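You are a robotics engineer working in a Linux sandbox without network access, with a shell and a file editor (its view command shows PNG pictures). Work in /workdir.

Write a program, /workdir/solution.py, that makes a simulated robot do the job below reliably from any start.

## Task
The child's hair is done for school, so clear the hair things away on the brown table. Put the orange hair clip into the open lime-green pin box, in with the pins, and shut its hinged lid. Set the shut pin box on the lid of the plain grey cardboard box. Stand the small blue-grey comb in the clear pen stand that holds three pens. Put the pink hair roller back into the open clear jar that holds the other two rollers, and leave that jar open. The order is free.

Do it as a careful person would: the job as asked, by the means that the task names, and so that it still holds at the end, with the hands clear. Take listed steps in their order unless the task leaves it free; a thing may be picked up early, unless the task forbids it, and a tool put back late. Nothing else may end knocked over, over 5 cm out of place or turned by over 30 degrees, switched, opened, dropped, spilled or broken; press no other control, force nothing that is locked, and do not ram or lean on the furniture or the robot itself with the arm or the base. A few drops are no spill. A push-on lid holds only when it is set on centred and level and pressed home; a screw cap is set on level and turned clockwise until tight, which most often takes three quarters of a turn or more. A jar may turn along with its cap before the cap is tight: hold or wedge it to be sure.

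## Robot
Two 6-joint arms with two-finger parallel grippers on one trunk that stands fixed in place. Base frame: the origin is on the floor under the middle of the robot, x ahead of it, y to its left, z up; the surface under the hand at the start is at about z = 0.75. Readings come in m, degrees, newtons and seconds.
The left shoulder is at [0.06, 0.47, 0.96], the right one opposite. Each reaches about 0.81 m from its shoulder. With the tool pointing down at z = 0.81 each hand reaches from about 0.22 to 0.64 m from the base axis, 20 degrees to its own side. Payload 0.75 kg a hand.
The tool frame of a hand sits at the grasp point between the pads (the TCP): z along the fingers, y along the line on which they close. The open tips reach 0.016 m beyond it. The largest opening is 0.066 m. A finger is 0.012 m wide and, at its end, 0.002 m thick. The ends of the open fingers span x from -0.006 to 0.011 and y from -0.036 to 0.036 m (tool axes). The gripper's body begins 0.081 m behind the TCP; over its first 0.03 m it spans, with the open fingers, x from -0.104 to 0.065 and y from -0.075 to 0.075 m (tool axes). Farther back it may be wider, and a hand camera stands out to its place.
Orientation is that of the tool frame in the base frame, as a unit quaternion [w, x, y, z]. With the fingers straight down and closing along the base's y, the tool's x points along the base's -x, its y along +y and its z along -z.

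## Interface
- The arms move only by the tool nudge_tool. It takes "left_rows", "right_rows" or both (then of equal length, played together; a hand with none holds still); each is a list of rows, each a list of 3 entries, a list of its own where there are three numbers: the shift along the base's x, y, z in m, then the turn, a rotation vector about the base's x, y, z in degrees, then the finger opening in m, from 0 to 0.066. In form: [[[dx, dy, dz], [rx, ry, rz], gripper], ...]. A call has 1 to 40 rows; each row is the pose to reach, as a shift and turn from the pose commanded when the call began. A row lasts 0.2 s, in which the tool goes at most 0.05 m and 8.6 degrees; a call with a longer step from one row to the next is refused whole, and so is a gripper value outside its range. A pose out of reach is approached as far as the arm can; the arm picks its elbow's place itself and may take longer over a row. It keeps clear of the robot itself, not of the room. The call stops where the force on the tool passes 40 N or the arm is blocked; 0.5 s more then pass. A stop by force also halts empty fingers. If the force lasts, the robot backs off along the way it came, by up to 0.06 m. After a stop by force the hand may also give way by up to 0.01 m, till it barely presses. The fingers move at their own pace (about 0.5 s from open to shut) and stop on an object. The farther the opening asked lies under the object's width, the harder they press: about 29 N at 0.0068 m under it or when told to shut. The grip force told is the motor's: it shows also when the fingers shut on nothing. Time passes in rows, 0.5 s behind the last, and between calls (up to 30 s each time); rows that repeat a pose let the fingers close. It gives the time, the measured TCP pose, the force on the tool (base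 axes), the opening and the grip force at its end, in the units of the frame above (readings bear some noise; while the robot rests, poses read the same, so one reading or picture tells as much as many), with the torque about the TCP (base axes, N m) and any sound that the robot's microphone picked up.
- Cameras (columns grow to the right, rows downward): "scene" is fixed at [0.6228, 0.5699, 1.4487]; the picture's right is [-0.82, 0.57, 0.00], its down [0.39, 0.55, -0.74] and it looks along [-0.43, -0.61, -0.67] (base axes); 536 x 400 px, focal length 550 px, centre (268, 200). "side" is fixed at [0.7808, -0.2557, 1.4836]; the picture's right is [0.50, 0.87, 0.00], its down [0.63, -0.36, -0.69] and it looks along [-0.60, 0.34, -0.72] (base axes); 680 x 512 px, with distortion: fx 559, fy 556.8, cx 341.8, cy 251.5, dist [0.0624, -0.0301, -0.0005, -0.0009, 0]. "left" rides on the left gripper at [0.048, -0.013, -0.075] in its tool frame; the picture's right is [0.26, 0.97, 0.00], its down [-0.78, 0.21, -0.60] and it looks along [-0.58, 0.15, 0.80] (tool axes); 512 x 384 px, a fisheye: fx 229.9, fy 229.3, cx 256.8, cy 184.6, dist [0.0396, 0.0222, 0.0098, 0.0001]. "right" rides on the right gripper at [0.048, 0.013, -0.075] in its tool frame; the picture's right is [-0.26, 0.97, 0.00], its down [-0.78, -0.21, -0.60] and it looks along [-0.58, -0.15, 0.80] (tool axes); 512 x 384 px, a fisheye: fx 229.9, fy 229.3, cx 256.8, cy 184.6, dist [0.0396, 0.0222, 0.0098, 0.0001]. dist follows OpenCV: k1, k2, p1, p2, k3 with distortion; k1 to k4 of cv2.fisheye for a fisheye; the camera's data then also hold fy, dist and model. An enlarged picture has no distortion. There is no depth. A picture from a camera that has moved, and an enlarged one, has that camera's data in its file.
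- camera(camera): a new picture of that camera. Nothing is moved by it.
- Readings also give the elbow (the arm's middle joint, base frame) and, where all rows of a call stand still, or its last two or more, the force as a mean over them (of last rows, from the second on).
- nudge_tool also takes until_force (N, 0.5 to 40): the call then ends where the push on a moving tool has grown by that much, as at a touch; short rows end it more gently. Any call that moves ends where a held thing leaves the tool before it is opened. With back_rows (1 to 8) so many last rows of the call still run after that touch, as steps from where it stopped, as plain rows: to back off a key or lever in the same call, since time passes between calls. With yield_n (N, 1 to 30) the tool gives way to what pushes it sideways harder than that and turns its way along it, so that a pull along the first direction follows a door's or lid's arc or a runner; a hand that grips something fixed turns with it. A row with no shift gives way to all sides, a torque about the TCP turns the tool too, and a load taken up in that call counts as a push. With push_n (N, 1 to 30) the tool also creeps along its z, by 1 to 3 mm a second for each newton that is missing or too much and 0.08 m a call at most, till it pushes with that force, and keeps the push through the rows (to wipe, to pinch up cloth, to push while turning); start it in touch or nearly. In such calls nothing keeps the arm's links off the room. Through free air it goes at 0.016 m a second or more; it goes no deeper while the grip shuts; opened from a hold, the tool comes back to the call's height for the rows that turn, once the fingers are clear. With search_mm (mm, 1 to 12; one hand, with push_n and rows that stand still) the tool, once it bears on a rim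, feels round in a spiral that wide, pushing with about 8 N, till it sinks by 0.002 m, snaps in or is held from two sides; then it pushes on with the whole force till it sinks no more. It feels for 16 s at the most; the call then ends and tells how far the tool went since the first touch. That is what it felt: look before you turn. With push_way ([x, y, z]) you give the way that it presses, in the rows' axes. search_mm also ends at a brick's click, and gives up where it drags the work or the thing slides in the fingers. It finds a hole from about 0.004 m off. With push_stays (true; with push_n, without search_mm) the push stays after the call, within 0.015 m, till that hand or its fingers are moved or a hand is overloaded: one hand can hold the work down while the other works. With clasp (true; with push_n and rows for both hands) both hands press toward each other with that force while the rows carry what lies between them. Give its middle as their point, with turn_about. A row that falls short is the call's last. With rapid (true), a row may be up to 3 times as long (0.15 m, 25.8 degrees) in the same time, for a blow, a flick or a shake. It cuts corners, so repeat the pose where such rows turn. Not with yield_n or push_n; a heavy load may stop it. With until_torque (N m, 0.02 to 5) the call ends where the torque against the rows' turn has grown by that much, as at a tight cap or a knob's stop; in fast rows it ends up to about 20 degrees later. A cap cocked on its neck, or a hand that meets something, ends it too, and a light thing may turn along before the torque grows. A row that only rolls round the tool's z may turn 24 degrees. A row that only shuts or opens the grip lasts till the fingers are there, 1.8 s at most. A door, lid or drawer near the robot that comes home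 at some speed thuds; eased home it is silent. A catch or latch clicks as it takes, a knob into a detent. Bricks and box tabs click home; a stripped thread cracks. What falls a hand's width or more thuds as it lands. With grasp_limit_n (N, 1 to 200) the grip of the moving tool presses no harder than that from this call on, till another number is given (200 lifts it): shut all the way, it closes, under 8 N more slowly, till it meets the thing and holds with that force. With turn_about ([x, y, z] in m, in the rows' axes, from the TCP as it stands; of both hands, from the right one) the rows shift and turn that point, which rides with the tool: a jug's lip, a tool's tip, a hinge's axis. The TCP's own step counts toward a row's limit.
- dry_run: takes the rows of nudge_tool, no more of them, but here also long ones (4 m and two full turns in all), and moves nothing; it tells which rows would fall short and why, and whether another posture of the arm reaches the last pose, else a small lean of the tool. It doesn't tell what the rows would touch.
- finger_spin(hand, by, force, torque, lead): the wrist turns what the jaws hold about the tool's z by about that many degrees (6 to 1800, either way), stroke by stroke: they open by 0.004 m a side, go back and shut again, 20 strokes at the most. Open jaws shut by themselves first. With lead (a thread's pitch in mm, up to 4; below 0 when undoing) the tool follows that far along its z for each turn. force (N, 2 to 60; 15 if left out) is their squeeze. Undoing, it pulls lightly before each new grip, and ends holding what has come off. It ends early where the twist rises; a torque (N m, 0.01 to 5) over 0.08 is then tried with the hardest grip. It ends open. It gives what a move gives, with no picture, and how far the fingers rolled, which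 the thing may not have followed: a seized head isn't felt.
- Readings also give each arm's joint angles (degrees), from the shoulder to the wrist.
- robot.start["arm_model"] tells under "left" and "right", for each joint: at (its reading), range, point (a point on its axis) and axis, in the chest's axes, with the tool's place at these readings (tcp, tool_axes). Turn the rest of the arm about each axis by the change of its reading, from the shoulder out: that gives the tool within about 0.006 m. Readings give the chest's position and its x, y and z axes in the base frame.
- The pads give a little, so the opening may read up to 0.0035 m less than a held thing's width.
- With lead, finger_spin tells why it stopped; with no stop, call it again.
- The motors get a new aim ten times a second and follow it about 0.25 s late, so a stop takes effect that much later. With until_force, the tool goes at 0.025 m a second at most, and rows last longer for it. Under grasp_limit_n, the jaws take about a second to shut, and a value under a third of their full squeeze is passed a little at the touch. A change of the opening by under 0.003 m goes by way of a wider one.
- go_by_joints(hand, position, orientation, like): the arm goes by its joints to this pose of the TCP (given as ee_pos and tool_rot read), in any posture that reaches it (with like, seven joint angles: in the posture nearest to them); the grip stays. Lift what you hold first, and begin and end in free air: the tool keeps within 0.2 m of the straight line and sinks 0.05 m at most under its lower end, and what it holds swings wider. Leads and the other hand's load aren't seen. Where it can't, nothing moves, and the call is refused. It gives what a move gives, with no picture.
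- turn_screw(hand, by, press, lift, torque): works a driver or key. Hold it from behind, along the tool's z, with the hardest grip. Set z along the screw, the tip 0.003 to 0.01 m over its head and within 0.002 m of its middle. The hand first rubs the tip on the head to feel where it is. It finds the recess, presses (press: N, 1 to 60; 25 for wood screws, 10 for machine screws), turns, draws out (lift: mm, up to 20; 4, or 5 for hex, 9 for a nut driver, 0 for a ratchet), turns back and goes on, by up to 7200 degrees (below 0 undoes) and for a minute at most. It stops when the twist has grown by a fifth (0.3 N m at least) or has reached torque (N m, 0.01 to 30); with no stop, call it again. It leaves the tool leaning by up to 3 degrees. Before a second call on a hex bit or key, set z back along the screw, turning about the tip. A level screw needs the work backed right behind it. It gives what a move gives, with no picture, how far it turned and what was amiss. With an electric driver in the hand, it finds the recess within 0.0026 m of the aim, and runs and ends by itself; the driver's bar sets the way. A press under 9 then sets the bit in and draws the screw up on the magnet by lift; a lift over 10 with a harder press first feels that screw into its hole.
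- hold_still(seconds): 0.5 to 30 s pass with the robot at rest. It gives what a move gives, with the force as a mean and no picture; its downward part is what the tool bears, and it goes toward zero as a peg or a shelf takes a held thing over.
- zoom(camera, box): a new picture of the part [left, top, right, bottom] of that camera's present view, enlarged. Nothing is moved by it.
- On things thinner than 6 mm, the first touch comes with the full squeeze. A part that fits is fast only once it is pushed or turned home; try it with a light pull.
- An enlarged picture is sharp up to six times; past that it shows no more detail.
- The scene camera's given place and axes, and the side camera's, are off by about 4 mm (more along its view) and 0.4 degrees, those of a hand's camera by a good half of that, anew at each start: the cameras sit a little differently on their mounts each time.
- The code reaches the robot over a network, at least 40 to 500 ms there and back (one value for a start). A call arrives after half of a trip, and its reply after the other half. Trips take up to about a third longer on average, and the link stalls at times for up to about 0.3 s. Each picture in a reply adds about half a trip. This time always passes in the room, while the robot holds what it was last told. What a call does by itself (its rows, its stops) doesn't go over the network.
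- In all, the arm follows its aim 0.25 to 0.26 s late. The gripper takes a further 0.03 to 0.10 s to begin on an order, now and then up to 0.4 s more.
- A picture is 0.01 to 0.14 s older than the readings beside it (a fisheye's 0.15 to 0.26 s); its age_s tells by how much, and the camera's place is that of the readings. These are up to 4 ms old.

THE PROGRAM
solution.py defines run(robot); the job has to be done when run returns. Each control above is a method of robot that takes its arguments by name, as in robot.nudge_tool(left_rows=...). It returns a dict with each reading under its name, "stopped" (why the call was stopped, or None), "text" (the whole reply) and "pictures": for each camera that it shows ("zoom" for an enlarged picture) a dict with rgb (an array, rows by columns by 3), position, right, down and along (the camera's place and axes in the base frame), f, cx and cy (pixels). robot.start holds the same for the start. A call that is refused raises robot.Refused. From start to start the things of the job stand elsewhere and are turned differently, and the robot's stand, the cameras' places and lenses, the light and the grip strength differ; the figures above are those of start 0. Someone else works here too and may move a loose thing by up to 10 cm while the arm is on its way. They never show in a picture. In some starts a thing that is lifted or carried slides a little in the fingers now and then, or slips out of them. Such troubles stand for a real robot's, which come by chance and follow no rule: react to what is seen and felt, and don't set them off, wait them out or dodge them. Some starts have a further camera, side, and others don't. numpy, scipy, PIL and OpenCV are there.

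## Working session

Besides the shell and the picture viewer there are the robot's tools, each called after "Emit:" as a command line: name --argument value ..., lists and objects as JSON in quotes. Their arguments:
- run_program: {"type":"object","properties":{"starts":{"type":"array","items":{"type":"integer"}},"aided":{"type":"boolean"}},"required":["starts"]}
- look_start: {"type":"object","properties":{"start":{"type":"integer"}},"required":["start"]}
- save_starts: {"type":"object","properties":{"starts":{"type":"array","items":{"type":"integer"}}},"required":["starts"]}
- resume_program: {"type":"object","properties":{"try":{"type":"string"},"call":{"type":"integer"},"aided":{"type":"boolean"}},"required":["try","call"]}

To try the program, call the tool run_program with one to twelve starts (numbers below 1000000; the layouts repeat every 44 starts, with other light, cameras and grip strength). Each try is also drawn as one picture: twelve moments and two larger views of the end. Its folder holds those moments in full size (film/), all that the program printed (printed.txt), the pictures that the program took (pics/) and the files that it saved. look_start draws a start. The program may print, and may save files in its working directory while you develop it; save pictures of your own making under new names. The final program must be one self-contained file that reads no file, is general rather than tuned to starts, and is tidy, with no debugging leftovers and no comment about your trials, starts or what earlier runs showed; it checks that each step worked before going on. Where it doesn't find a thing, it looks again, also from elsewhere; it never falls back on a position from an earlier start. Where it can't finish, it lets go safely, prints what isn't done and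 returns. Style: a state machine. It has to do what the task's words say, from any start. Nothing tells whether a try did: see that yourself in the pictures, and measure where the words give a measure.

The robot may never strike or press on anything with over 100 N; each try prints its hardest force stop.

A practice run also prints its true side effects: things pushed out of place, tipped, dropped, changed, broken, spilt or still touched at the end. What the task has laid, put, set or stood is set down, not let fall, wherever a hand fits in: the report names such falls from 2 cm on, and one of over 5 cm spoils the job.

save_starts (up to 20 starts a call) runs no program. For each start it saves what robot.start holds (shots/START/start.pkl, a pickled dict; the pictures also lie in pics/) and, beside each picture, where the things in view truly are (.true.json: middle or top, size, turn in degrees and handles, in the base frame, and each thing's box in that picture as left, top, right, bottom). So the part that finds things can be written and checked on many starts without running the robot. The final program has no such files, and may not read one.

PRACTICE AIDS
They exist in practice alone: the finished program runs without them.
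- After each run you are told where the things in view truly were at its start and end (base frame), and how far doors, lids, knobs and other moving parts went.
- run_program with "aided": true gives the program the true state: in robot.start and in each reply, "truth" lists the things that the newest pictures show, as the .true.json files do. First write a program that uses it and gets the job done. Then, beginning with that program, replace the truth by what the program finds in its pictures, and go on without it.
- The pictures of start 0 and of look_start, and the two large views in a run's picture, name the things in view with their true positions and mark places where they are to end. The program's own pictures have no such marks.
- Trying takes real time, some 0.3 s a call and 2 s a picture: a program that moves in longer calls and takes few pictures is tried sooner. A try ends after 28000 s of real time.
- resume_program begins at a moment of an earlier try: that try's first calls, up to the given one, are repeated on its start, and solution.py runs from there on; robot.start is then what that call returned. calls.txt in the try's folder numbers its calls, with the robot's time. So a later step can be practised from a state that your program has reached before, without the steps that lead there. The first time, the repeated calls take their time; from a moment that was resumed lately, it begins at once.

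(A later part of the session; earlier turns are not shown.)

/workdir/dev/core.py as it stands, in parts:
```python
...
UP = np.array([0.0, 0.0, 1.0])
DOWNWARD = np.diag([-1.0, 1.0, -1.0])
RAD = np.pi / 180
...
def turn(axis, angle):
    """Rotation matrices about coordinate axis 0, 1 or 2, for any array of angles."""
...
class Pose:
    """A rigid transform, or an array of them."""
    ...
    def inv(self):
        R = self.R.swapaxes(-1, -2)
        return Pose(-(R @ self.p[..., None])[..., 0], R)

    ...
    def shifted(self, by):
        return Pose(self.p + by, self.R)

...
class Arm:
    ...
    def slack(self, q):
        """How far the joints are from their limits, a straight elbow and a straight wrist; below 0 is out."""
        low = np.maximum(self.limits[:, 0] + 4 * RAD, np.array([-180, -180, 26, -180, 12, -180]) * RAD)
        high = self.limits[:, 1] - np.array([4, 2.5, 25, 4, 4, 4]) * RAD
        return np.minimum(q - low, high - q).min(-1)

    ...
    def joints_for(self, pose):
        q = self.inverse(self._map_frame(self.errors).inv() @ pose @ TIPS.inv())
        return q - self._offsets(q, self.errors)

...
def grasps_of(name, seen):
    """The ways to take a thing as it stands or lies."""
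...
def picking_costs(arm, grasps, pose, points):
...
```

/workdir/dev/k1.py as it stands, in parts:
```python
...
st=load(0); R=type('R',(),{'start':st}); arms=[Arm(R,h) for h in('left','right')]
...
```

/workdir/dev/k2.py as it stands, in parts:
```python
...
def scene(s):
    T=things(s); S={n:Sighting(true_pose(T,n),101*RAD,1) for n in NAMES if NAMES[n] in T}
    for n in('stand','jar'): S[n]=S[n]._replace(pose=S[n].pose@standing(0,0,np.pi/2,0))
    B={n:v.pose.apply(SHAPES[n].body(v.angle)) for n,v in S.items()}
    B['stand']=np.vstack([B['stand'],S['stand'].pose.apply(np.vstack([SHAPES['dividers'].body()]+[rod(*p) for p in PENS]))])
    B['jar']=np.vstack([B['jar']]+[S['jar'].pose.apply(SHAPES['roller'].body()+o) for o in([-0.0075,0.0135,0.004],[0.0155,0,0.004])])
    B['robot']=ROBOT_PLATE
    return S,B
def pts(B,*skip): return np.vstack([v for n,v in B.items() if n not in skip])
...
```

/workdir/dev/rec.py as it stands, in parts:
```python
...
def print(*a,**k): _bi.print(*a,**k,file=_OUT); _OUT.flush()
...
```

```bash
cd /workdir; cat src/50_sight.py src/60_plan.py
```

```text
# ---------------------------------------------------------------- finding things in pictures

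Sighting = namedtuple("Sighting", "pose angle quality")


def on_table(shift, twist):
    """The ways, one a row, in which a standing thing's pose may be off."""
    return np.array([[shift, 0, 0, 0, 0, 0], [0, shift, 0, 0, 0, 0], [0, 0, 0, 0, 0, twist]])


def edge_probes(view, shape, parts):
    """Points along the edges that the view shows: two corners each, the share between them, and a sign."""
    probes, first = [], 0
    signs = [1] * (len(parts) - len(shape.rims)) + [sign for _, sign in shape.rims]
    pixels = [np.float32(view.project(part)) for part in parts]
    rings = [cv2.convexHull(px, returnPoints=False).ravel() for px in pixels]
    for index, (part, px, ring, sign) in enumerate(zip(parts, pixels, rings, signs)):
        ends = np.roll(ring, -1)
        run = np.r_[0, np.cumsum(norm(px[ends] - px[ring]) + 1e-3)]
        count = max(int(norm(np.ptp(part, axis=0)) / 0.0013), 32)
        at = np.interp((np.arange(count) + 0.5) / count * run[-1], run, np.arange(len(run)))
        a, b, share = ring[at.astype(int)], ends[at.astype(int)], at % 1
        free = np.ones(count, bool)
        if shape.lid is not None:
            other = pixels[1 - index][rings[1 - index]]
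            free = np.array([cv2.pointPolygonTest(other, p.tolist(), True) < -2
                             for p in px[a] + share[:, None] * (px[b] - px[a])])
        probes.append(np.c_[first + a, first + b, share, np.full(count, sign)][free])
        first += len(part)
    a, b, share, sign = np.vstack(probes).T
    return a.astype(int), b.astype(int), share[:, None], sign[:, None]


def edge_profiles(view, shape, parts, moved, reach, width):
    """How edge-like the picture is across each probe, and how far each of the moved models shifts the probe."""
    a, b, share, sign = edge_probes(view, shape, parts)
    corners = np.vstack(parts)
    along = unit(corners[b] - corners[a])
    points = corners[a] + share * (corners[b] - corners[a])
    px = view.project(points)
    tangent = unit(view.project(points + 1e-4 * along) - px)
    normal = tangent[:, ::-1] * [1, -1]
    scale = view.f[0] / np.median(norm(points - view.pose.p))
    span, sigma = int(2 * reach * scale) + 12, max(2 * width * scale, 1.2)
    across = px[:, None] + normal[:, None] * np.arange(-span, span + 1)[:, None] / 2
    lines = [np.float32(np.clip(across + k * tangent[:, None], -1e4, 1e4)) for k in (-1.3, 0, 1.3)]
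    values = np.mean([cv2.remap(view.cue(shape.cue), line, None, cv2.INTER_LINEAR) for line in lines], 0)
    shown = cv2.remap(view.cue(View.shown), lines[1], None, cv2.INTER_NEAREST)
    step = -np.gradient(gaussian_filter1d(values, sigma, axis=1), axis=1) * 2.5 * sigma * sign
    shown = minimum_filter1d(shown, 2 * int(sigma) + 3, axis=1)
    response = np.where(step > 0, 1, 0.3) * step / (np.abs(step) + 0.4) * shown
    shifts = ((view.project(moved[:, a] + share * (moved[:, b] - moved[:, a])) - px) * normal).sum(-1) * 2
    return response, shown[:, span], shifts, min(scale / 1500, 1)


def fit(views, shape, pose, modes, angle=0.0, sweep=0.0):
    """The pose near the given one, within about two of each mode, at which the model's edges meet the pictures'."""
    random = np.random.default_rng(0)
    count, at = len(modes) + 1, np.zeros(len(modes) + 1)

    def placed(x):
        return [pose.nudged(x[:-1] @ modes).apply(part) for part in shape.parts(angle + x[-1] * sweep)]

    quality, scale = 0.0, 1.0
    while True:
        parts = placed(at)
        moved = np.array([np.vstack(placed(at + 0.01 * e)) for e in np.eye(count)])
        reach = 100 * scale * norm(norm(moved - np.vstack(parts)).T).max()
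        looks = [edge_profiles(v, shape, parts, moved, 2.5 * reach, 0.15 * reach) for v in views]
        seen = sum(weight * shown.sum() for _, shown, _, weight in looks)
        if seen < 0.15 * max(len(shown) * weight for _, shown, _, weight in looks):
            return Sighting(pose, angle, 0.0)

        def rate(steps):
            total = 0
            for response, _, shifts, weight in looks:
                rows, columns = response.shape
                index = np.clip(100 * np.float32(steps) @ np.float32(shifts) + columns / 2, 0, columns - 1)
                total = total + weight * response[np.arange(rows), index.astype(np.int32)].sum(1)
            return total / seen - 0.002 * ((at + steps) ** 2).sum(1)

        steps = np.vstack([np.zeros(count), random.uniform(-2, 2, (250 * count, count)) * scale])
        for keep, spread in ((12, 0.3), (6, 0.12), (3, 0.05)):
            steps = steps[np.argsort(-rate(steps))[:keep]]
            steps = np.vstack([steps, np.repeat(steps, 300 // keep, 0) + random.normal(size=(300, count)) * spread * scale])
        rating = rate(steps)
        at, quality = at + steps[np.argsort(-rating)[:8]].mean(0), rating.max()
        if reach < 0.002:
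            return Sighting(pose.nudged(at[:-1] @ modes), angle + at[-1] * sweep, quality)
        scale *= 0.3


def candidates(views, shape, count, near=None, z=TABLE):
    """The likeliest standing poses of a thing, from matching its outlines to the pictures laid on their levels."""
    cell = 0.001 if shape.rims is RING else 0.002
    low, high = (np.array([0.17, -0.4]), np.array([0.78, 0.48])) if near is None else (near[:2] - 0.17, near[:2] + 0.17)
    xs, ys = (np.arange(a, b, cell) for a, b in zip(low, high))
    loops = shape.rims + [(solid[:20] * [1, 1, 0] + level * UP, 1) for solid in shape.solids
                          for level in {0, round(solid[20:, 2].mean(), 3)}]
    layers = []
    for loop, _ in loops:
        points = grid(xs, ys, [z + loop[0, 2]]).reshape(len(xs), len(ys), 3)
        slopes, seen = 0, 0.5
        for view in views:
            shown = cv2.erode(view.sample(view.cue(View.shown), points), np.ones((5, 5)))
            step = np.array(np.gradient(blur(view.sample(view.cue(shape.cue), points), 0.8))) * 3
            slopes, seen = slopes + shown * step / (np.hypot(*step) + 0.4), seen + shown
        layers.append(np.float32(slopes / np.sqrt(seen * np.maximum(seen, 0.5 + 0.6 * len(views)))))
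    half = int(max(norm(loop[:, :2]).max() for loop, _ in loops) / cell) + 4
    yaws = np.arange(0, 2 * np.pi / max(shape.turns, 2), 7.5 * RAD) if shape.turns else [0.0]
    scores = np.zeros((len(yaws), len(xs), len(ys)), np.float32)
    for score, yaw in zip(scores, yaws):
        for layer, (loop, sign) in zip(layers, loops):
            corners = ((loop @ turn(2, yaw).T)[:, 1::-1] / cell + half) * 16
            inside = cv2.fillConvexPoly(np.zeros((2 * half + 1,) * 2, np.uint8), np.int32(corners), 255, cv2.LINE_8, 4)
            kernels = np.float32(np.gradient(blur(np.float32(inside), 0.8)))
            kernels *= sign / np.hypot(*kernels).sum() / len(loops)
            score += sum(cv2.filter2D(g, -1, k, borderType=cv2.BORDER_CONSTANT) for g, k in zip(layer, kernels))
    best, found = scores.max(0), []
    for _ in range(count):
        i, j = np.unravel_index(best.argmax(), best.shape)
        found.append(Sighting(standing(xs[i], ys[j], yaws[scores[:, i, j].argmax()], z), 0.0, float(best[i, j])))
        cv2.circle(best, (int(j), int(i)), max(int(0.012 / cell), half // 2), -1, -1)
    return found


def find_pens(views, stand):
    """The pens in the stand, as pairs of ends in its frame: thin leaning lines that end in a cap of their colour."""
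    cell, half = 0.0015, 50
    across, levels = cell * np.arange(-half, half + 1), np.linspace(0.03, 0.108, 14)
    steps = np.round(4.8 * turn(2, np.arange(8) * np.pi / 8)[:, :2, 0]).astype(int)
    votes = np.zeros((len(levels), len(across), len(across), len(PEN_COLOURS)), np.float32)
    for layer, level in zip(votes, levels):
        points, seen = stand.apply(grid(across, across, [level])).reshape(len(across), -1, 3), 0.2
        for view in views:
            light, rg, gb = (blur(view.sample(c, points), 0.8) for c in view.cue(View.tones))
            colour = np.dstack([light, 3 * rg, 3 * gb])
            ridge = np.sqrt(np.max([((colour - np.roll(colour, s, (0, 1))) * (colour - np.roll(colour, -s, (0, 1))))
                                    .sum(-1).clip(0) for s in steps], 0))
            like = np.dstack([ridge / (ridge + 0.3) * (np.clip(likeness(rg, gb), 0, 1) if level > start else 1)
                              for likeness, start in PEN_COLOURS])
            weight = view.sample(view.cue(View.shown), points) * min(view.f[0] / norm(view.pose.p - stand.p) / 1000, 1)
            layer += weight[..., None] * np.log(0.1 + like)
            seen = seen + weight[..., None]
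        layer[:] = blur(np.exp((layer - 0.4) / seen), 0.8) * (3 if level > 0.088 else 1)
    ends = grid(*[np.arange(-0.029, 0.03, 0.003)] * 2, *[np.arange(-0.06, 0.061, 0.002)] * 2)
    tops = np.array([STAND_FLOOR, STAND_HEIGHT, *levels])
    lines = ends[:, :2] + (tops[:, None, None] - STAND_FLOOR) / (levels[-1] - STAND_FLOOR) * (ends[:, 2:] - ends[:, :2])
    lines = lines[:, np.abs(lines[1]).max(-1) < STAND_SIDE / 2 - 0.003]
    i, j = np.round(lines[2:] / cell + half).astype(int).transpose(2, 0, 1)
    pens = []
    for score in votes[np.arange(len(levels))[:, None], i, j].mean(0).T:
        foot, top = np.c_[lines[:, score > 0.97 * score.max()].mean(1), tops][[0, -1]]
        pens.append((foot, foot + PEN_LENGTH * unit(top - foot)))
    return pens


# ---------------------------------------------------------------- choosing grasps and places

# The hand behind its fingers: the rail, the camera, the housing opposite it and the wrist, as low and high corners.
HAND_BOXES = np.array([[[-0.031, -0.077, -0.119], [0.028, 0.077, -0.088]], [[0, -0.03, -0.125], [0.062, 0.03, -0.086]],
                       [[-0.118, -0.025, -0.16], [0, 0.025, -0.103]], [[-0.038, -0.035, -0.25], [0.032, 0.035, -0.119]]])
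HAND_CORNERS = np.vstack([grid(*box.T) for box in HAND_BOXES])
ROBOT_PLATE = grid(np.arange(0.03, 0.16, 0.03), np.arange(-0.55, 0.56, 0.02), [0.79, 0.82, 0.85])
RISE, STAND_OFF = 0.03, 0.055

# Hand poses in a thing's frame with a cost each, the opening to come with, and the thing's width between the pads.
Grasps = namedtuple("Grasps", "hands costs opening width")
# Poses for a thing with a cost each, how far above them its way down begins, and how far the fingers may open there.
Places = namedtuple("Places", "poses costs rise play")
Plan = namedtuple("Plan", "cost arm grasp place")


def hand_gap(hands, opening, points):
    """How far each hand pose stays from the points and, but for its fingertips, from the table."""
    p, R = hands.p.reshape(-1, 3), hands.R.reshape(-1, 3, 3)
    fingers = grid([-0.0052, 0.0052], [-opening / 2, opening / 2], [0])
    gaps = np.minimum((R[:, 2] @ HAND_CORNERS.T).min(1), (R[:, 2] @ fingers.T).min(1) + 0.02) + p[:, 2] - TABLE
    for part in (np.s_[i:i + 24] for i in range(0, len(p), 24)):
        middles = p[part] - 0.1 * R[part, :, 2]
        near = points[(np.abs(points - middles.mean(0)) < 0.16 + np.ptp(middles, axis=0)).all(1)]
        if len(near):
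            axes = np.float32(R[part].transpose(2, 0, 1))
            x, y, z = axes @ np.float32(near.T) - (axes * np.float32(p[part])).sum(-1, keepdims=True)
            y, back = np.abs(y), np.clip(-z, 0, 0.058)
            gap = np.maximum(np.maximum(0.95 * (np.abs(x) - 0.0052 - 0.335 * back), np.maximum(z, -0.1 - z)),
                             np.maximum(opening / 2 + 0.05 * back - y, 0.9 * (y - opening / 2 - 0.0023 - 0.455 * back)))
            for low, high in np.float32(HAND_BOXES):
                gap = np.minimum(gap, np.maximum(np.maximum(np.maximum(low[0] - x, x - high[0]), y - high[1]),
                                                 np.maximum(low[2] - z, z - high[2])))
            gaps[part] = np.minimum(gaps[part], gap.min(1))
    return gaps.reshape(hands.p.shape[:-1])


def gap_cost(gap):
    return np.where(gap > 0.0015, 6 * np.clip(1 - gap / 0.009, 0, 1) ** 2 + 0.5 * np.clip(1 - gap / 0.025, 0, 1), np.inf)


def lowering_cost(hands, opening, points, rise):
    """The cost of how near the hands come to the points on their way straight down to these poses."""
    _, first, same = np.unique(np.round(np.c_[hands.p * 2000, hands.R.reshape(-1, 9) * 50]), axis=0,
                               return_index=True, return_inverse=True)
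    hands, gaps = hands[first], np.ones(len(first))
    for height in np.linspace(0, 1, 2 + int(rise / 0.02)) ** 1.5 * rise:
        left = gaps > 0.0015
        gaps[left] = np.minimum(gaps[left], hand_gap(hands[left].shifted(height * UP), opening, points))
    return gap_cost(gaps)[same.ravel()]


def reach_cost(arm, hands, rise=RISE):
    """The cost of how near the arm comes to its limits, and of how poorly its camera sees the table."""
    low, high = (arm.joints_for(hands.shifted(height * UP)) for height in (0, rise))
    slack = np.where(np.abs(high - low).max(-1) < 1, np.minimum(arm.slack(low), arm.slack(high)), -1)
    view = np.arccos(np.clip(-hands.R[..., 2, :] @ arm.mount.R[:, 2], -1, 1))
    return np.where(slack > 0, 2 * np.clip(1 - slack / (14 * RAD), 0, 1) ** 2 + 0.3 * view ** 2, np.inf)


def pinches(spots, pitches, rolls=(0,)):
    """Hand poses and their costs; a spot is where the lowest fingertip corner's level is met, and a heading."""
    index, flip, pitch, roll = grid(range(len(spots)), [0, np.pi], np.array(pitches) * RAD, np.array(rolls) * RAD).T
    spots = np.array(spots, float)[index.astype(int)]
    R = turn(2, spots[:, 3] + flip) @ turn(0, roll) @ turn(1, pitch) @ DOWNWARD
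    lift = 0.0052 * np.abs(np.sin(pitch)) + 0.012 * np.abs(np.sin(roll))
    return Pose(spots[:, :3] + lift[:, None] * UP, R), 0.5 * pitch ** 2 + (roll / (11 * RAD)) ** 2


def grasps_of(name, seen):
    """The ways to take a thing as it stands or lies."""
    pose, pitches = seen.pose, range(-50, 51, 5)

    def spot(x, y, z, heading=0.0):
        return [*pose.apply(np.array([[x, y, z]]))[0], pose.yaw + heading]

    if name == "comb":
        ends = [spot(side * (COMB_LENGTH / 2 - 0.011), 0, 0) for side in (1, -1)]
        (hands, costs), opening, width = pinches(ends, pitches), 0.048, COMB_WIDTH
    elif name == "clip":
        middle = [*spot(-0.002, 0, 0.005)[:2], pose.apply(SHAPES[name].body())[:, 2].min() + 0.001, pose.yaw]
        (hands, costs), opening, width = pinches([middle], pitches, range(-18, 19, 6)), 0.028, 0.012
    elif name == "roller" and abs(pose.R[2, 2]) > 0.7:
        top = pose.apply(ROLLER[np.argsort(pose.apply(ROLLER)[:, 2])[20:]]).mean(0) - 0.011 * UP
        spots = [[*top, heading] for heading in np.arange(12) * np.pi / 12]
        (hands, costs), opening, width = pinches(spots, range(-42, 43, 6)), 0.044, 2 * ROLLER_RADIUS
    elif name == "roller":
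        ends = [[*spot(0, 0, z)[:2], spot(0, 0, z)[2] - 0.006, np.arctan2(pose.R[1, 2], pose.R[0, 2])]
                for z in (0.01, ROLLER_HEIGHT - 0.01)]
        (hands, costs), opening, width = pinches(ends, pitches), 0.044, 2 * ROLLER_RADIUS
    elif seen.angle < 10 * RAD:
        (hands, costs), opening, width = pinches([spot(0, 0, 0.005)], pitches), FULLY_OPEN, 0.057
    else:
        sides = [spot(side * 0.03, y, 0.01, np.pi / 2) for side in (1, -1) for y in (-0.012, -0.004)]
        front = [spot(x, -0.0267, 0.01) for x in (-0.012, 0.012)]
        (hands, costs), opening, width = pinches(sides + front, range(-45, 46, 9), (-8, 0, 8)), 0.018, 0.0025
    return Grasps(pose.inv() @ hands, costs, opening, width)


def picking_costs(arm, grasps, pose, points):
    hands = pose @ grasps.hands
    costs = grasps.costs + reach_cost(arm, hands)
    able = np.isfinite(costs)
    if able.any():
        costs[able] += lowering_cost(hands[able], grasps.opening, points, RISE)
    return costs


def placing_costs(arm, grasps, places, points, wanted=True):
    """The cost of each place, one a column, for each wanted grasp."""
    hands = places.poses[None] @ grasps.hands[:, None]
    costs = np.where(np.reshape(wanted, (-1, 1)), places.costs + reach_cost(arm, hands, places.rise), np.inf)
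    able = np.isfinite(costs)
    if able.any():
        costs[able] += lowering_cost(hands[able], grasps.width + places.play, points, places.rise)
    return costs


def room_cost(poses, body, points, margin=0.0):
    """The cost of how near a thing comes to the points on its way straight down to each pose."""
    above = points[points[:, 2] > poses[0].apply(body)[:, 2].min()]
    return gap_cost(cKDTree(above[:, :2]).query(poses.apply(body)[..., :2])[0].min(-1) - margin)


def varied(poses, costs, turns, falls):
    """Each pose in each of the thing's own equivalent turns and let go from each height, which has its cost."""
    a, b, c = grid(range(len(poses)), range(len(turns)), range(len(falls))).astype(int).T
    falls = np.array(falls)[c]
    return (poses[a] @ turns[b]).shifted(falls[:, None] * UP), costs[a] + (falls / 0.011) ** 2


def about(middle, *rotations):
    """Every combination of the rotations, as turns about the middle point."""
    R = np.array([np.linalg.multi_dot([np.eye(3), *combination]) for combination in itertools.product(*rotations)])
    return Pose(middle, R) @ Pose(-np.array(middle))


HALF_TURNS = [turn(axis, [0, np.pi]) for axis in range(3)]
ROLLER_TURNS = about([0, 0, ROLLER_HEIGHT / 2], turn(2, np.arange(24) * np.pi / 12), HALF_TURNS[0])


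def places_in_jar(jar, points):
    spots = grid(*[np.arange(-0.02, 0.0201, 0.001)] * 2)
    poses = jar @ standing(*spots[norm(spots) < 0.02].T, z=JAR_FLOOR)
    costs = room_cost(poses, circle(ROLLER_RADIUS, 0), points)
    best = [costs.argmin()]
    return Places(*varied(poses[best], costs[best], ROLLER_TURNS, np.arange(0, 0.02, 0.003)), 0.1, 0.006)


def places_in_stand(stand, points):
    upright = Pose([0, 0, COMB_LENGTH / 2], turn(1, np.pi / 2)) @ Pose([0, 0, -COMB_THICKNESS / 2])
    steps = np.arange(-0.018, 0.0181, 0.004)
    yaw, along, across = grid(np.arange(12) * np.pi / 12, steps, np.arange(-0.029, 0.0291, 0.001)).T
    poses = stand @ standing(0, 0, yaw, STAND_FLOOR) @ standing(across, along, z=0) @ upright
    costs = room_cost(poses, SHAPES["comb"].solids[0].mean(0) + np.linspace([0.049, -0.0144, 0], [0.049, 0.0144, 0], 11),
                      points, COMB_THICKNESS / 2)
    rows = costs.reshape(-1, 59)
    best = np.flatnonzero((rows == minimum_filter1d(rows, 7)) & np.isfinite(rows))
    best = best[np.argsort(costs[best])[:30]]
    turns = about([0, 0, COMB_THICKNESS / 2], HALF_TURNS[0], HALF_TURNS[2])
    return Places(*varied(poses[best], costs[best], turns, [0, 0.005, 0.01, 0.015]), 0.09, 0.006)


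def places_in_box(box, clip, points):
    lying = Pose([0, 0, 0.006], turn(2, -clip.yaw) @ clip.R) @ Pose([0, 0, -0.006])
    yaw, y, tip = grid(np.arange(-30, 31, 10) * RAD, [-0.005, 0], np.array([-12, 0, 12]) * RAD).T
    poses = box @ standing(0, y, yaw, BOX_FLOOR + 0.003 + 0.025 * np.abs(tip)) @ Pose(R=turn(1, tip)) @ lying
    costs = 0.5 * room_cost(poses, SHAPES["clip"].body(), points) + (tip / (12 * RAD)) ** 2
    return Places(*varied(poses, costs, about([0, 0, 0], HALF_TURNS[2]), [0]), 0.035, 0.007)


def places_on_grey_box(grey_box):
    yaw = np.arange(24) * np.pi / 12
    return Places(grey_box @ standing(0, 0, yaw, GREY_BOX_HEIGHT), 0.4 * np.sin(2 * yaw) ** 2, 0.02, 0.009)


def best_plan(arms, grasps, pose, places, pick_points, place_points):
    """The cheapest way for one arm to take the thing from its pose to one of the places."""
    plans = []
    for arm in arms:
        picking = picking_costs(arm, grasps, pose, pick_points)
        costs = picking[:, None] + placing_costs(arm, grasps, places, place_points, picking < picking.min() + 5)
        g, p = np.nonzero(np.isfinite(costs))
        if len(g):
            swing = arm.joints_for(places.poses[p] @ grasps.hands[g]) - arm.joints_for(pose @ grasps.hands[g])
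            costs = costs[g, p] + 0.15 * np.abs(swing).max(-1) ** 2
            best = costs.argmin()
            plans.append(Plan(costs[best], arm, grasps.hands[g[best]], places.poses[p[best]]))
    return min(plans, key=lambda plan: plan.cost, default=Plan(np.inf, None, None, None))


def cost_by_pose(arms, hands, costs, poses):
    """For a thing at each of the poses, the least cost over the arms and over the hand poses in its frame."""
    least = np.full(len(poses), np.inf)
    for arm, cost in zip(arms, costs):
        for index in np.argsort(cost)[:40]:
            if np.isfinite(cost[index]):
                least = np.minimum(least, cost[index] + reach_cost(arm, poses @ hands[index]))
    return least
```

```bash
cd /workdir; cat dev/k1.py dev/k2.py dev/build.py dev/rec.py dev/x_collect.py dev/lg.py
```

```text
from lg import *
from util import *
st=load(0); R=type('R',(),{'start':st}); arms=[Arm(R,h) for h in('left','right')]
def things(s):
    T={}
    for t in truth(s)+truth(s+44 if s<16 else s):
        n=t['name']
        if n=='hair roller' and t['foot_top_z'][0]>0.752: n='jar roller'
        T.setdefault(n,[]).append(t)
    return T
def grasps(rolls,z,pm=55):
    g=grid([0,np.pi],np.arange(-pm,pm+1,5)*RAD,np.array(rolls)*RAD)
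    return Pose([0,0,z],turn(2,g[:,0])@turn(0,g[:,2])@turn(1,g[:,1])@DOWNWARD),g
def ok(a,P): return (a.slack(a.joints_for(P))>0)&(a.slack(a.joints_for(P.shifted(-0.05*P.R[...,2])))>0)
if __name__=='__main__':
  for s in range(44):
    T=things(s); out='%2d'%s
    if 'orange hair clip' not in T: print(s,'no clip in view'); continue
    B,C,G,Ro=(true_pose(T,n) for n in('pin box','clip','grey box','roller'))
    for n,P in(('box',B),('clip',C)):
        out+=' | %s (%.2f %5.2f)'%(n,*P.p[:2])
        for a in arms:
            d=(P.p-a.shoulder)[:2]; rel=wrap(2*(P.yaw-np.arctan2(d[1],d[0])))/2/RAD
            need=[r for r in (0,5,10,15,20,25,30,40) if ok(a,P@grasps([-r,r],0.005)[0]).any()]
            out+=' %s %.2f %3.0f° roll %2s'%(a.name[0],norm(d),rel,need[0] if need else '-')
    out+=' | grey '+' '.join('%.2f'%norm((G.p-a.shoulder)[:2]) for a in arms)+' | roller '+' '.join('%.2f'%norm((Ro.p-a.shoulder)[:2]) for a in arms)
    print(out)
from k1 import *
import time
PENS=[([-0.027,-0.024,0.003],[0.018,-0.030,0.128]),([-0.027,-0.008,0.003],[0.016,0.021,0.125]),([0.009,-0.025,0.003],[0.011,0.053,0.110])]
def rod(a,b):
    a,b=np.array(a),np.array(b); u=unit(b-a); v=unit(np.cross(u,[1,0,0])); w=np.cross(u,v)
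    return (np.linspace(a,b,30)[:,None]+PEN_RADIUS*(np.cos(t:=np.arange(6)*np.pi/3)[:,None]*v+np.sin(t)[:,None]*w)).reshape(-1,3)
def scene(s):
    T=things(s); S={n:Sighting(true_pose(T,n),101*RAD,1) for n in NAMES if NAMES[n] in T}
    for n in('stand','jar'): S[n]=S[n]._replace(pose=S[n].pose@standing(0,0,np.pi/2,0))
    B={n:v.pose.apply(SHAPES[n].body(v.angle)) for n,v in S.items()}
    B['stand']=np.vstack([B['stand'],S['stand'].pose.apply(np.vstack([SHAPES['dividers'].body()]+[rod(*p) for p in PENS]))])
    B['jar']=np.vstack([B['jar']]+[S['jar'].pose.apply(SHAPES['roller'].body()+o) for o in([-0.0075,0.0135,0.004],[0.0155,0,0.004])])
    B['robot']=ROBOT_PLATE
    return S,B
def pts(B,*skip): return np.vstack([v for n,v in B.items() if n not in skip])
def show(pl,pose,cont):
    if pl.arm is None: return 'NONE'
    def d(H): z=H.R[:,2]; return 'tilt %2.0f az %4.0f cam %s slack %2.0f'%(np.arccos(-z[2])/RAD,np.arctan2(z[1],z[0])/RAD,'up' if H.R[2,0]>0 else 'dn',pl.arm.slack(pl.arm.joints_for(H))/RAD)
    rel=cont.inv()@pl.place
    return '%s cost %.1f pick[%s] place[%s] at %s'%(pl.arm.name[0],pl.cost,d(pose@pl.grasp),d(pl.place@pl.grasp),np.round(rel.p*1e3))
if __name__=='__main__':
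  n=sys.argv[1]
  for s in eval(sys.argv[2]):
    S,B=scene(s); t0=time.time(); g=grasps_of(n,S[n]); P=pts(B,n)
    if n=='comb': pl=places_in_stand(S['stand'].pose,P); c='stand'
    if n=='roller': pl=places_in_jar(S['jar'].pose,P); c='jar'
    if n=='clip': pl=places_in_box(S['pin box'].pose,S['clip'].pose,P); c='pin box'
    p=best_plan(arms,g,S[n].pose,pl,pts(B),P)
    ex=''
    if p.arm: ex='gap %.1f room %.2f yaw %.0f'%(hand_gap(p.place@p.grasp,g.width+pl.play,P)*1e3,pl.costs[np.argmin(norm(pl.poses.step_to(p.place)))],(np.arctan2(*(S[c].pose.inv()@p.place).R[1::-1,1])/RAD)%180)
    print(s,show(p,S[n].pose,S[c].pose),ex,'%.1fs'%(time.time()-t0))
import glob,sys
# usage: build.py [extra dev files...]   -> /workdir/solution.py ; with no extras gives the clean program
parts=[open(f).read() for f in sorted(glob.glob('/workdir/src/[0-9]*.py'))]
core=''.join(parts).rstrip()+'\n'
open('/workdir/dev/core.py','w').write(core)
extra=''.join('\n\n'+open('/workdir/dev/'+f).read() for f in sys.argv[1:])
open('/workdir/solution.py','w').write(core+extra)
# development only: records every call, keeps prints out of the tool's reply
import pickle as _pk, time as _time, traceback as _tb, builtins as _bi
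_OUT=open('out.txt','w')
def print(*a,**k): _bi.print(*a,**k,file=_OUT); _OUT.flush()
np.set_printoptions(suppress=True,precision=1,linewidth=200)
LOG=[]
def _pack(r):
    r=dict(r); r['pictures']={c:{**p,'rgb':cv2.imencode('.png',p['rgb'])[1]} for c,p in (r.get('pictures') or {}).items()}
    return r
class Rec:
    def __init__(s,robot): s._r=robot; s.start=robot.start; s.Refused=robot.Refused; s.n=0; s.truth=robot.start.get('truth'); LOG.append(('start',{},_pack(robot.start)))
    def __getattr__(s,name):
        def call(**k):
            r=getattr(s._r,name)(**k); s.n+=1; LOG.append((name,k,_pack(r))); s.truth=r.get('truth') or s.truth
            if r.get('stopped'): print('   !! stopped',s.n,r['stopped'])
            for key in r:
                if 'sound' in key or 'hear' in key: print('   ~~',s.n,key,r[key])
            return r
        return call
def note(tag,**k): LOG.append(('note',tag,copy.deepcopy(k)))
_inner=run
def run(robot):
    t0=_time.time()
    try: _inner(Rec(robot))
    except BaseException: print(_tb.format_exc()); _bi.print('CRASH',_tb.format_exc().splitlines()[-1])
    finally:
        print('real %.0f s, cpu %.0f s, calls %d'%(_time.time()-t0,_time.process_time(),sum(l[0]!='note' for l in LOG)))
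        _pk.dump(LOG,open('log.pkl','wb'))
def aim_at(arm,X,height,tilts=(0,10,20,30,40,50),yaw=0,ahead=0.0):
    for t in tilts:
        az=np.arctan2(*(X[:2]-arm.shoulder[:2])[::-1])
        R=turn(2,az)@turn(1,-t*RAD)@turn(2,yaw)@DOWNWARD
        P=Pose(X-R[:,2]*height+R[:,0]*ahead,R)
        if arm.slack(arm.joints_for(P))>2*RAD: return P
def goto(arm,P,fine=False):
    q=arm.joints_for(P); n=int(max(np.abs(q-arm.q).max()/(6*RAD),1))+1
    w0=arm.way.copy(); q0=arm.q.copy()
    if fine: arm.move(P)
    else: arm.follow(np.linspace(arm.q,q,n+1)[1:])
    print('  goto',arm.name,(arm.pose.p-P.p)*1e3,'rev',(arm.way-w0)/2,'dq',(q-q0)/RAD,'miss',(arm.q-q)/RAD*10)
def run(robot):
    arms={h:Arm(robot,h) for h in('left','right')}
    table=TableMap(); T={}
    for t in robot.start['truth']:
        if t['name']=='hair roller' and t['foot_top_z'][0]>0.752: continue
        T[t['name']]=np.array(t['centre'])
    park={h:Pose([0.28,0.47*s,1.03],DOWNWARD) for h,s in(('left',1),('right',-1))}
    def fixed(p,name):
        v=View(p)
        for a in arms.values(): a.hide_in(v)
        if name=='side':
            f=table.locate(v,np.diag([0.007**2]*3+[(0.6*RAD)**2]*3)); print('side',table.match,f and v.pose.step_to(f[0])*[1e3,1e3,1e3,57,57,57])
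            if not f: return
            v.pose=f[0]
        table.add(v); note('view',name=name,pose=(v.pose.p,v.pose.R),hidden=np.packbits(v.hidden))
    fixed(robot.camera(camera='scene')['pictures']['scene'],'scene')
    for h in arms: goto(arms[h],park[h])
    fixed(robot.camera(camera='scene')['pictures']['scene'],'scene')
    def look(a,name,add=False):
        r=robot.camera(camera=a.name); v=View(r['pictures'][a.name]); before=a.pose; t0=_time.time()
        ok=a.locate(v,table); d=before.step_to(a.pose)
        print('look',a.name,name,ok,'%.2f'%table.match,d[:3]*1000,d[3:]/RAD,'%.1fs'%(_time.time()-t0))
        note('view',name=name,hand=a.name,pose=(v.pose.p,v.pose.R),tool=(a.pose.p,a.pose.R),ok=ok,way=a.way,q=a.q,found=table.found,hidden=np.packbits(v.hidden))
        if ok and add: table.add(v)
        return v
    for h,s,things in (('right',-1,('pin box','orange hair clip','hair roller')),('left',1,('fine comb','roller jar','pen stand','gift box lid'))):
        a=arms[h]; V=[View(robot.start['pictures'][h])]
        for x,y,yaw in ((0.25,0.12,0),(0.45,0.27,-75)):
            goto(a,Pose([x,s*y,0.99],turn(2,s*yaw*RAD)@DOWNWARD)); V.append(look(a,'survey',True))
        a.find_fingertips(V); print('mount',a.errors[12:15]*1e3)
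        for n in things:
            if n not in T: continue
            X=T[n].copy(); X[2]={'pin box':0.77,'hair roller':0.81,'roller jar':0.84,'pen stand':0.85}.get(n,X[2])
            P=aim_at(a,X,0.15); 
            if P is None: continue
            goto(a,P); 
            if n in('pen stand','roller jar'):
                for yw in (-60,60): goto(a,aim_at(a,X,0.075,yaw=yw*RAD,ahead=0.015)); look(a,n)
            else:
                goto(a,aim_at(a,X,0.09,ahead=0.01),True); look(a,n)
                if n in('fine comb','hair roller'): goto(a,Pose(X+a.pose.R@[0.004,0,-0.03],a.pose.R),True); look(a,n+' low')
            goto(a,P,n not in('pen stand','roller jar'))
        print(h,'errors',a.errors[:6]/RAD,a.errors[6:9]*1e3,a.errors[9:12]/RAD,a.errors[12:15]*1e3,a.errors[18:]/RAD)
        goto(a,park[h])
    if 'side' in robot.start['pictures']: fixed(robot.camera(camera='side')['pictures']['side'],'side')
import pickle,sys,numpy as np,cv2
from core import *
from util import sheet
np.set_printoptions(suppress=True,precision=2,linewidth=220)
def unpack(r):
    r=dict(r); r['pictures']={c:{**p,'rgb':cv2.imdecode(p['rgb'],1)} for c,p in r['pictures'].items()}; return r
def views(path):
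    L=pickle.load(open(path,'rb')); out=[]; last=None
    for n,k,r in L:
        if n in('camera','zoom'): last=r
        if n=='note' and k=='view':
            u=unpack(last); v=View(list(u['pictures'].values())[0]); v.pose=Pose(*r['pose']); v.info=r; v.reply=u; out.append(v)
    return unpack(L[0][2]),out
SETS=(0,3,4,5,9,14,20,27)
def dataset(s):
    tr,D=pickle.load(open(f'/workdir/v/set{s}.pkl','rb')); V=[]
    for d in D:
        v=View({**d['pic'],'rgb':cv2.imdecode(d['pic']['rgb'],1)}); v.pose=Pose(*d['pose']); v.info=d['info']; v.truth=d['truth']
        v.hidden=np.unpackbits(d['hidden'])[:v.hidden.size].reshape(v.hidden.shape); V.append(v)
    from util import truth
    T={}
    for t in truth(s):
        n=t['name']
        if n=='hair roller' and t['foot_top_z'][0]>0.752: n='jar roller'
        T.setdefault(n,[]).append(t)
    return T,V
def crop(v,X,size,px=320):
    """virtual pinhole crop looking at X, size metres across; returns image and the virtual view"""
    X=np.asarray(X,float); z=unit(X-v.pose.p); x=unit(np.cross(v.pose.R[:,1],z)); R=np.stack([x,np.cross(z,x),z],1); d=norm(X-v.pose.p)
    g=(np.arange(px)-px/2+0.5)*size/px; P=X+g[None,:,None]*R[:,0]+g[:,None,None]*R[:,1]
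    w=View(dict(rgb=np.zeros((px,px,3),np.uint8),position=v.pose.p,right=R[:,0],down=R[:,1],along=R[:,2],f=d*px/size,cx=px/2,cy=px/2))
    pp=v.project(P).astype(np.float32); w.rgb=cv2.remap(v.rgb,pp[...,0],pp[...,1],cv2.INTER_CUBIC); w.P=P
    return w
def dots(w,pts,col=(255,255,0)):
    for p in w.project(pts):
        if np.abs(p).max()<2000: cv2.circle(w.rgb,tuple(np.int32(p*16).tolist()),10,col,-1,cv2.LINE_AA,4)
NAMES={'pin box':'pin box','clip':'orange hair clip','comb':'fine comb','grey box':'gift box lid','roller':'hair roller','jar':'roller jar','stand':'pen stand'}
def true_pose(T,n):
    t=T[NAMES[n]][0]; yaw=t['yaw']*RAD+{'comb':np.pi/2,'grey box':np.pi/2}.get(n,0)
    return standing(*t['centre'][:2],yaw)
```

View /workdir/start0/pics/000_side.png

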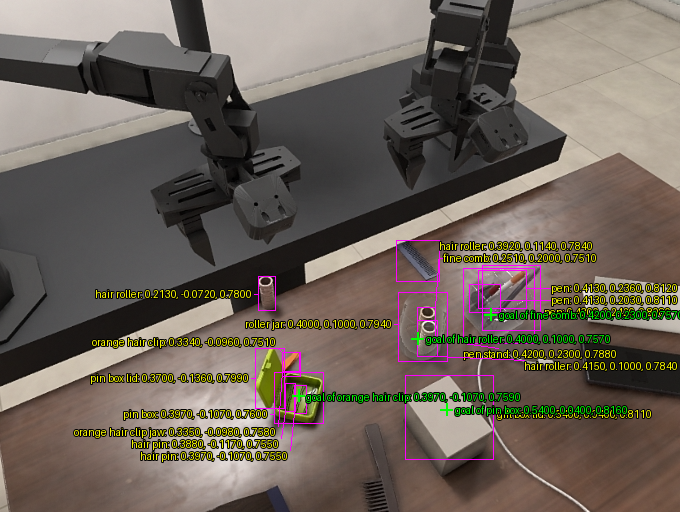

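View /workdir/start0/pics/000_left.png

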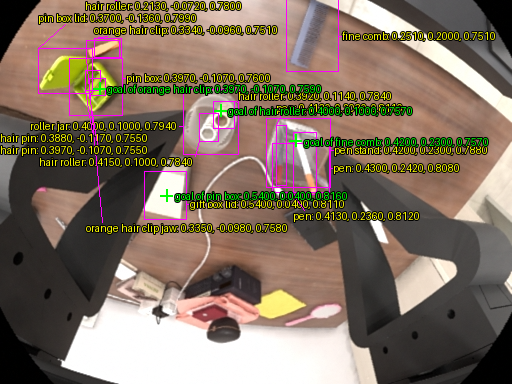

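```bash
cd /workdir/dev; cat > k3.py <<'E'
from k2 import *
for s in (0,1,2,3,4,5,9,14,20,27):
    S,B=scene(s); a=arms[0]; st=S['stand'].pose; c=S['comb'].pose
    print(s,'stand',st.p[:2],round(st.yaw/RAD),'comb',c.p[:2],round(c.yaw/RAD), 'rel', (st.inv()@c).p[:2], round((st.inv()@c).yaw/RAD), 'jar rel',(st.inv()@S['jar'].pose).p[:2])
    if s>3: continue
    g=grasps_of('comb',S['comb']); H=c@g.hands; pc=picking_costs(a,g,c,pts(B))
    inward=-np.sign(g.hands.p[:,0])*g.hands.R[:,0,2]
    for end in(1,-1):
      for cam in (1,-1):
        m=(np.sign(g.hands.p[:,0])==end)&(np.sign(-end*g.hands.R[:,0,0]*1.0)==cam)&(inward>0)
        o=np.argsort(inward[m]); print('  end',end,'cam',cam,' '.join('%2.0f:%.1f/%.0f'%(np.arcsin(i)/RAD,k,sl) for i,k,sl in zip(inward[m][o],pc[m][o],a.slack(a.joints_for(H[m]))[o]/RAD)))
    for az in (180,0,90,-90):
      for flip in (0,180):
        t=np.arange(30,81,10)*RAD
        P=st@Pose([0.026,0,0.09],turn(2,az*RAD)@turn(1,-t)@turn(2,flip*RAD)@DOWNWARD)
        print('  place az',az,'flip',flip,a.slack(a.joints_for(P))/RAD,a.slack(a.joints_for(P.shifted(0.09*UP)))/RAD)
E
python3 k3.py
```

```text
0 stand [0.42 0.23] 0 comb [0.25 0.2 ] 0 rel [-0.17 -0.03] 0 jar rel [-0.02 -0.13]
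  end 1 cam 1  5:1.4/29 10:inf/34 15:inf/37 20:inf/35 25:inf/32 30:inf/29 35:inf/27 40:inf/23 45:inf/20 50:inf/17
  end 1 cam -1  5:0.5/29 10:0.5/29 15:0.6/25 20:3.2/22 25:inf/20 30:inf/18 35:inf/17 40:inf/16 45:inf/15 50:inf/14
  end -1 cam 1  5:inf/16 10:inf/14 15:inf/14 20:inf/15 25:inf/16 30:inf/16 35:inf/15 40:inf/15 45:inf/16 50:inf/17
  end -1 cam -1  5:inf/16 10:inf/14 15:inf/14 20:inf/15 25:inf/16 30:inf/16 35:inf/15 40:inf/15 45:inf/12 50:inf/7
  place az 180 flip 0 [ 16.07   8.95  -6.9  -20.24 -25.63 -30.34] [  9.3   -4.24 -21.82 -26.89 -31.21 -34.44]
  place az 180 flip 180 [ 18.83   8.1   -9.06 -19.9  -25.3  -30.06] [  8.64  -5.25 -21.48 -26.57 -30.94 -34.26]
  place az 0 flip 0 [18.51 16.49 22.31 21.91 10.66  3.26] [31.92 25.51 24.47 26.18 22.45 18.08]
  place az 0 flip 180 [18.08 16.47 22.71 23.58 22.27 22.86] [31.45 25.22 24.51 25.48 22.   20.21]
  place az 90 flip 0 [ 26.36  20.18  13.43   6.14  -2.36 -10.7 ] [ 21.72  13.44   5.55  -1.68  -7.93 -12.87]
  place az 90 flip 180 [ 25.42  19.14  12.3    4.93  -3.07 -12.36] [ 21.45  13.21   5.37  -1.79  -7.98 -12.84]
  place az -90 flip 0 [36.5  38.31 40.54 34.61 26.19 19.89] [48.63 47.95 46.64 43.9  40.05 32.24]
  place az -90 flip 180 [36.34 38.25 39.99 35.85 30.68 24.76] [48.43 47.83 46.15 43.54 41.86 39.02]
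1 stand [0.38 0.14] 45 comb [0.28 0.  ] 45 rel [-0.17 -0.03] 0 jar rel [-0.02 -0.13]
  end 1 cam 1  5:1.9/23 10:inf/23 15:inf/23 20:inf/23 25:inf/22 30:inf/22 35:inf/20 40:inf/19 45:inf/17 50:inf/15
  end 1 cam -1  5:0.5/23 10:0.5/23 15:0.6/23 20:3.9/23 25:inf/23 30:inf/22 35:inf/21 40:inf/19 45:inf/18 50:inf/16
  end -1 cam 1  5:1.4/15 10:inf/13 15:inf/11 20:inf/8 25:inf/5 30:inf/1 35:inf/-4 40:inf/-12 45:inf/-17 50:inf/-18
  end -1 cam -1  5:0.5/16 10:0.5/14 15:0.6/12 20:0.9/9 25:4.2/6 30:inf/2 35:inf/-2 40:inf/-9 45:inf/-16 50:inf/-17
  place az 180 flip 0 [33.71 30.08 25.76 20.89 15.63 10.13] [38.35 34.31 29.8  24.99 20.02 14.96]
  place az 180 flip 180 [33.19 29.43 25.01 20.07 14.77  9.24] [38.34 34.33 29.85 25.08 20.14 15.11]
  place az 0 flip 0 [35.28 32.06 28.05 23.42 18.31 12.89] [41.72 38.38 34.31 29.71 24.74 19.5 ]
  place az 0 flip 180 [34.83 31.47 27.35 22.63 17.46 12.  ] [41.75 38.42 34.37 29.8  24.86 19.65]
  place az 90 flip 0 [ -6.82  -6.51 -19.87 -27.09 -34.17 -41.15] [ -6.5  -20.89 -28.03 -35.02 -41.92 -48.7 ]
  place az 90 flip 180 [ 13.49  -6.55 -19.44 -26.64 -33.7  -40.66] [ -0.68 -20.45 -27.56 -34.54 -41.42 -48.21]
  place az -90 flip 0 [ 4.93 -9.59 -1.78 -5.97 -7.52 -8.41] [21.37  5.88 -8.66  1.48 -4.4  -6.44]
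  place az -90 flip 180 [ 0.05 -9.4   0.76 -2.68 -3.69 -4.01] [-3.3   1.92 -8.84  3.44 -1.61 -3.21]
2 stand [0.47 0.28] 0 comb [0.3  0.25] 0 rel [-0.17 -0.03] 0 jar rel [-0.02 -0.13]
  end 1 cam 1  5:1.4/30 10:inf/36 15:inf/36 20:inf/34 25:inf/31 30:inf/28 35:inf/25 40:inf/21 45:inf/18 50:inf/14
  end 1 cam -1  5:0.5/24 10:0.5/20 15:0.6/17 20:3.2/15 25:inf/14 30:inf/12 35:inf/11 40:inf/11 45:inf/10 50:inf/10
  end -1 cam 1  5:inf/13 10:inf/10 15:inf/8 20:inf/9 25:inf/10 30:inf/8 35:inf/7 40:inf/7 45:inf/7 50:inf/7
  end -1 cam -1  5:0.5/14 10:0.7/10 15:0.9/8 20:0.9/9 25:3.1/10 30:4.6/9 35:inf/8 40:inf/7 45:inf/3 50:inf/-3
  place az 180 flip 0 [ 10.91  -8.11 -16.69 -23.15 -29.21 -34.66] [ -0.51 -17.88 -24.18 -30.04 -35.26 -39.37]
  place az 180 flip 180 [ 11.08 -14.77 -16.33 -22.78 -28.84 -34.33] [ -2.33 -17.51 -23.8  -29.68 -34.93 -39.13]
  place az 0 flip 0 [14.62  9.48 15.17 17.92  7.12  0.62] [28.52 18.92 15.26 20.48 22.25 13.36]
  place az 0 flip 180 [14.01  9.4  15.72 23.85 22.   22.25] [27.88 18.45 15.25 21.   21.73 19.6 ]
  place az 90 flip 0 [24.61 18.97 12.7   5.87 -1.56 -9.9 ] [23.32 16.19  9.38  3.17 -2.19 -6.48]
  place az 90 flip 180 [ 23.76  18.01  11.65   4.73  -2.81 -11.4 ] [23.07 15.98  9.23  3.08 -2.22 -6.44]
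  place az -90 flip 0 [39.09 37.51 34.73 30.89 26.16 20.78] [46.8  46.16 44.41 41.62 37.9  33.43]
  place az -90 flip 180 [38.92 37.14 34.18 30.19 25.34 19.87] [46.77 45.96 44.04 41.08 37.24 32.66]
3 stand [0.38 0.21] 45 comb [0.28 0.07] 45 rel [-0.17 -0.03] 0 jar rel [-0.02 -0.13]
  end 1 cam 1  5:1.4/32 10:inf/32 15:inf/31 20:inf/31 25:inf/30 30:inf/29 35:inf/27 40:inf/25 45:inf/23 50:inf/21
  end 1 cam -1  5:0.5/32 10:0.5/32 15:0.6/31 20:3.2/31 25:inf/30 30:inf/29 35:inf/28 40:inf/26 45:inf/24 50:inf/22
  end -1 cam 1  5:inf/27 10:inf/26 15:inf/24 20:inf/22 25:inf/20 30:inf/17 35:inf/14 40:inf/12 45:inf/8 50:inf/5
  end -1 cam -1  5:0.5/27 10:0.5/26 15:0.6/24 20:1.5/23 25:3.6/20 30:3.7/18 35:inf/15 40:inf/13 45:inf/9 50:inf/6
  place az 180 flip 0 [38.72 34.41 29.5  24.18 18.58 12.87] [37.9  32.59 27.06 21.45 15.89 10.4 ]
  place az 180 flip 180 [38.08 33.66 28.68 23.3  17.68 11.96] [37.88 32.62 27.14 21.59 16.07 10.62]
  place az 0 flip 0 [44.06 41.01 37.01 32.23 26.87 21.12] [49.32 46.26 42.1  37.13 31.57 25.56]
  place az 0 flip 180 [43.64 40.44 36.3  31.41 25.97 20.18] [49.38 46.33 42.2  37.25 31.72 25.73]
  place az 90 flip 0 [ -1.69  -1.53  -2.1  -18.25 -33.09 -39.56] [ -0.72  -0.98 -14.4  -31.65 -41.03 -46.85]
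  place az 90 flip 180 [ 24.59  11.21  -2.85 -20.15 -32.6  -39.07] [ 11.38  -1.48 -15.11 -34.24 -40.54 -46.41]
  place az -90 flip 0 [ 3.4  -2.36 10.45 -0.41 -5.63 -8.89] [20.64  7.42  0.32 10.31  5.38 -0.68]
  place az -90 flip 180 [ 2.59 -1.87 11.26  7.07  5.11  5.64] [13.43  6.71  0.47  9.41  4.77  2.25]
4 stand [0.38 0.14] 45 comb [0.28 0.  ] 45 rel [-0.17 -0.03] 0 jar rel [-0.02 -0.13]
5 stand [0.47 0.18] 0 comb [0.3  0.15] 0 rel [-0.17 -0.03] 0 jar rel [-0.02 -0.13]
9 stand [0.47 0.28] 0 comb [0.3  0.25] 0 rel [-0.17 -0.03] 0 jar rel [-0.02 -0.13]
14 stand [0.42 0.23] 0 comb [0.25 0.2 ] 0 rel [-0.17 -0.03] 0 jar rel [-0.02 -0.13]
20 stand [0.38 0.14] 45 comb [0.28 0.  ] 45 rel [-0.17 -0.03] 0 jar rel [-0.02 -0.13]
27 stand [0.38 0.21] 45 comb [0.28 0.07] 45 rel [-0.17 -0.03] 0 jar rel [-0.02 -0.13]
```

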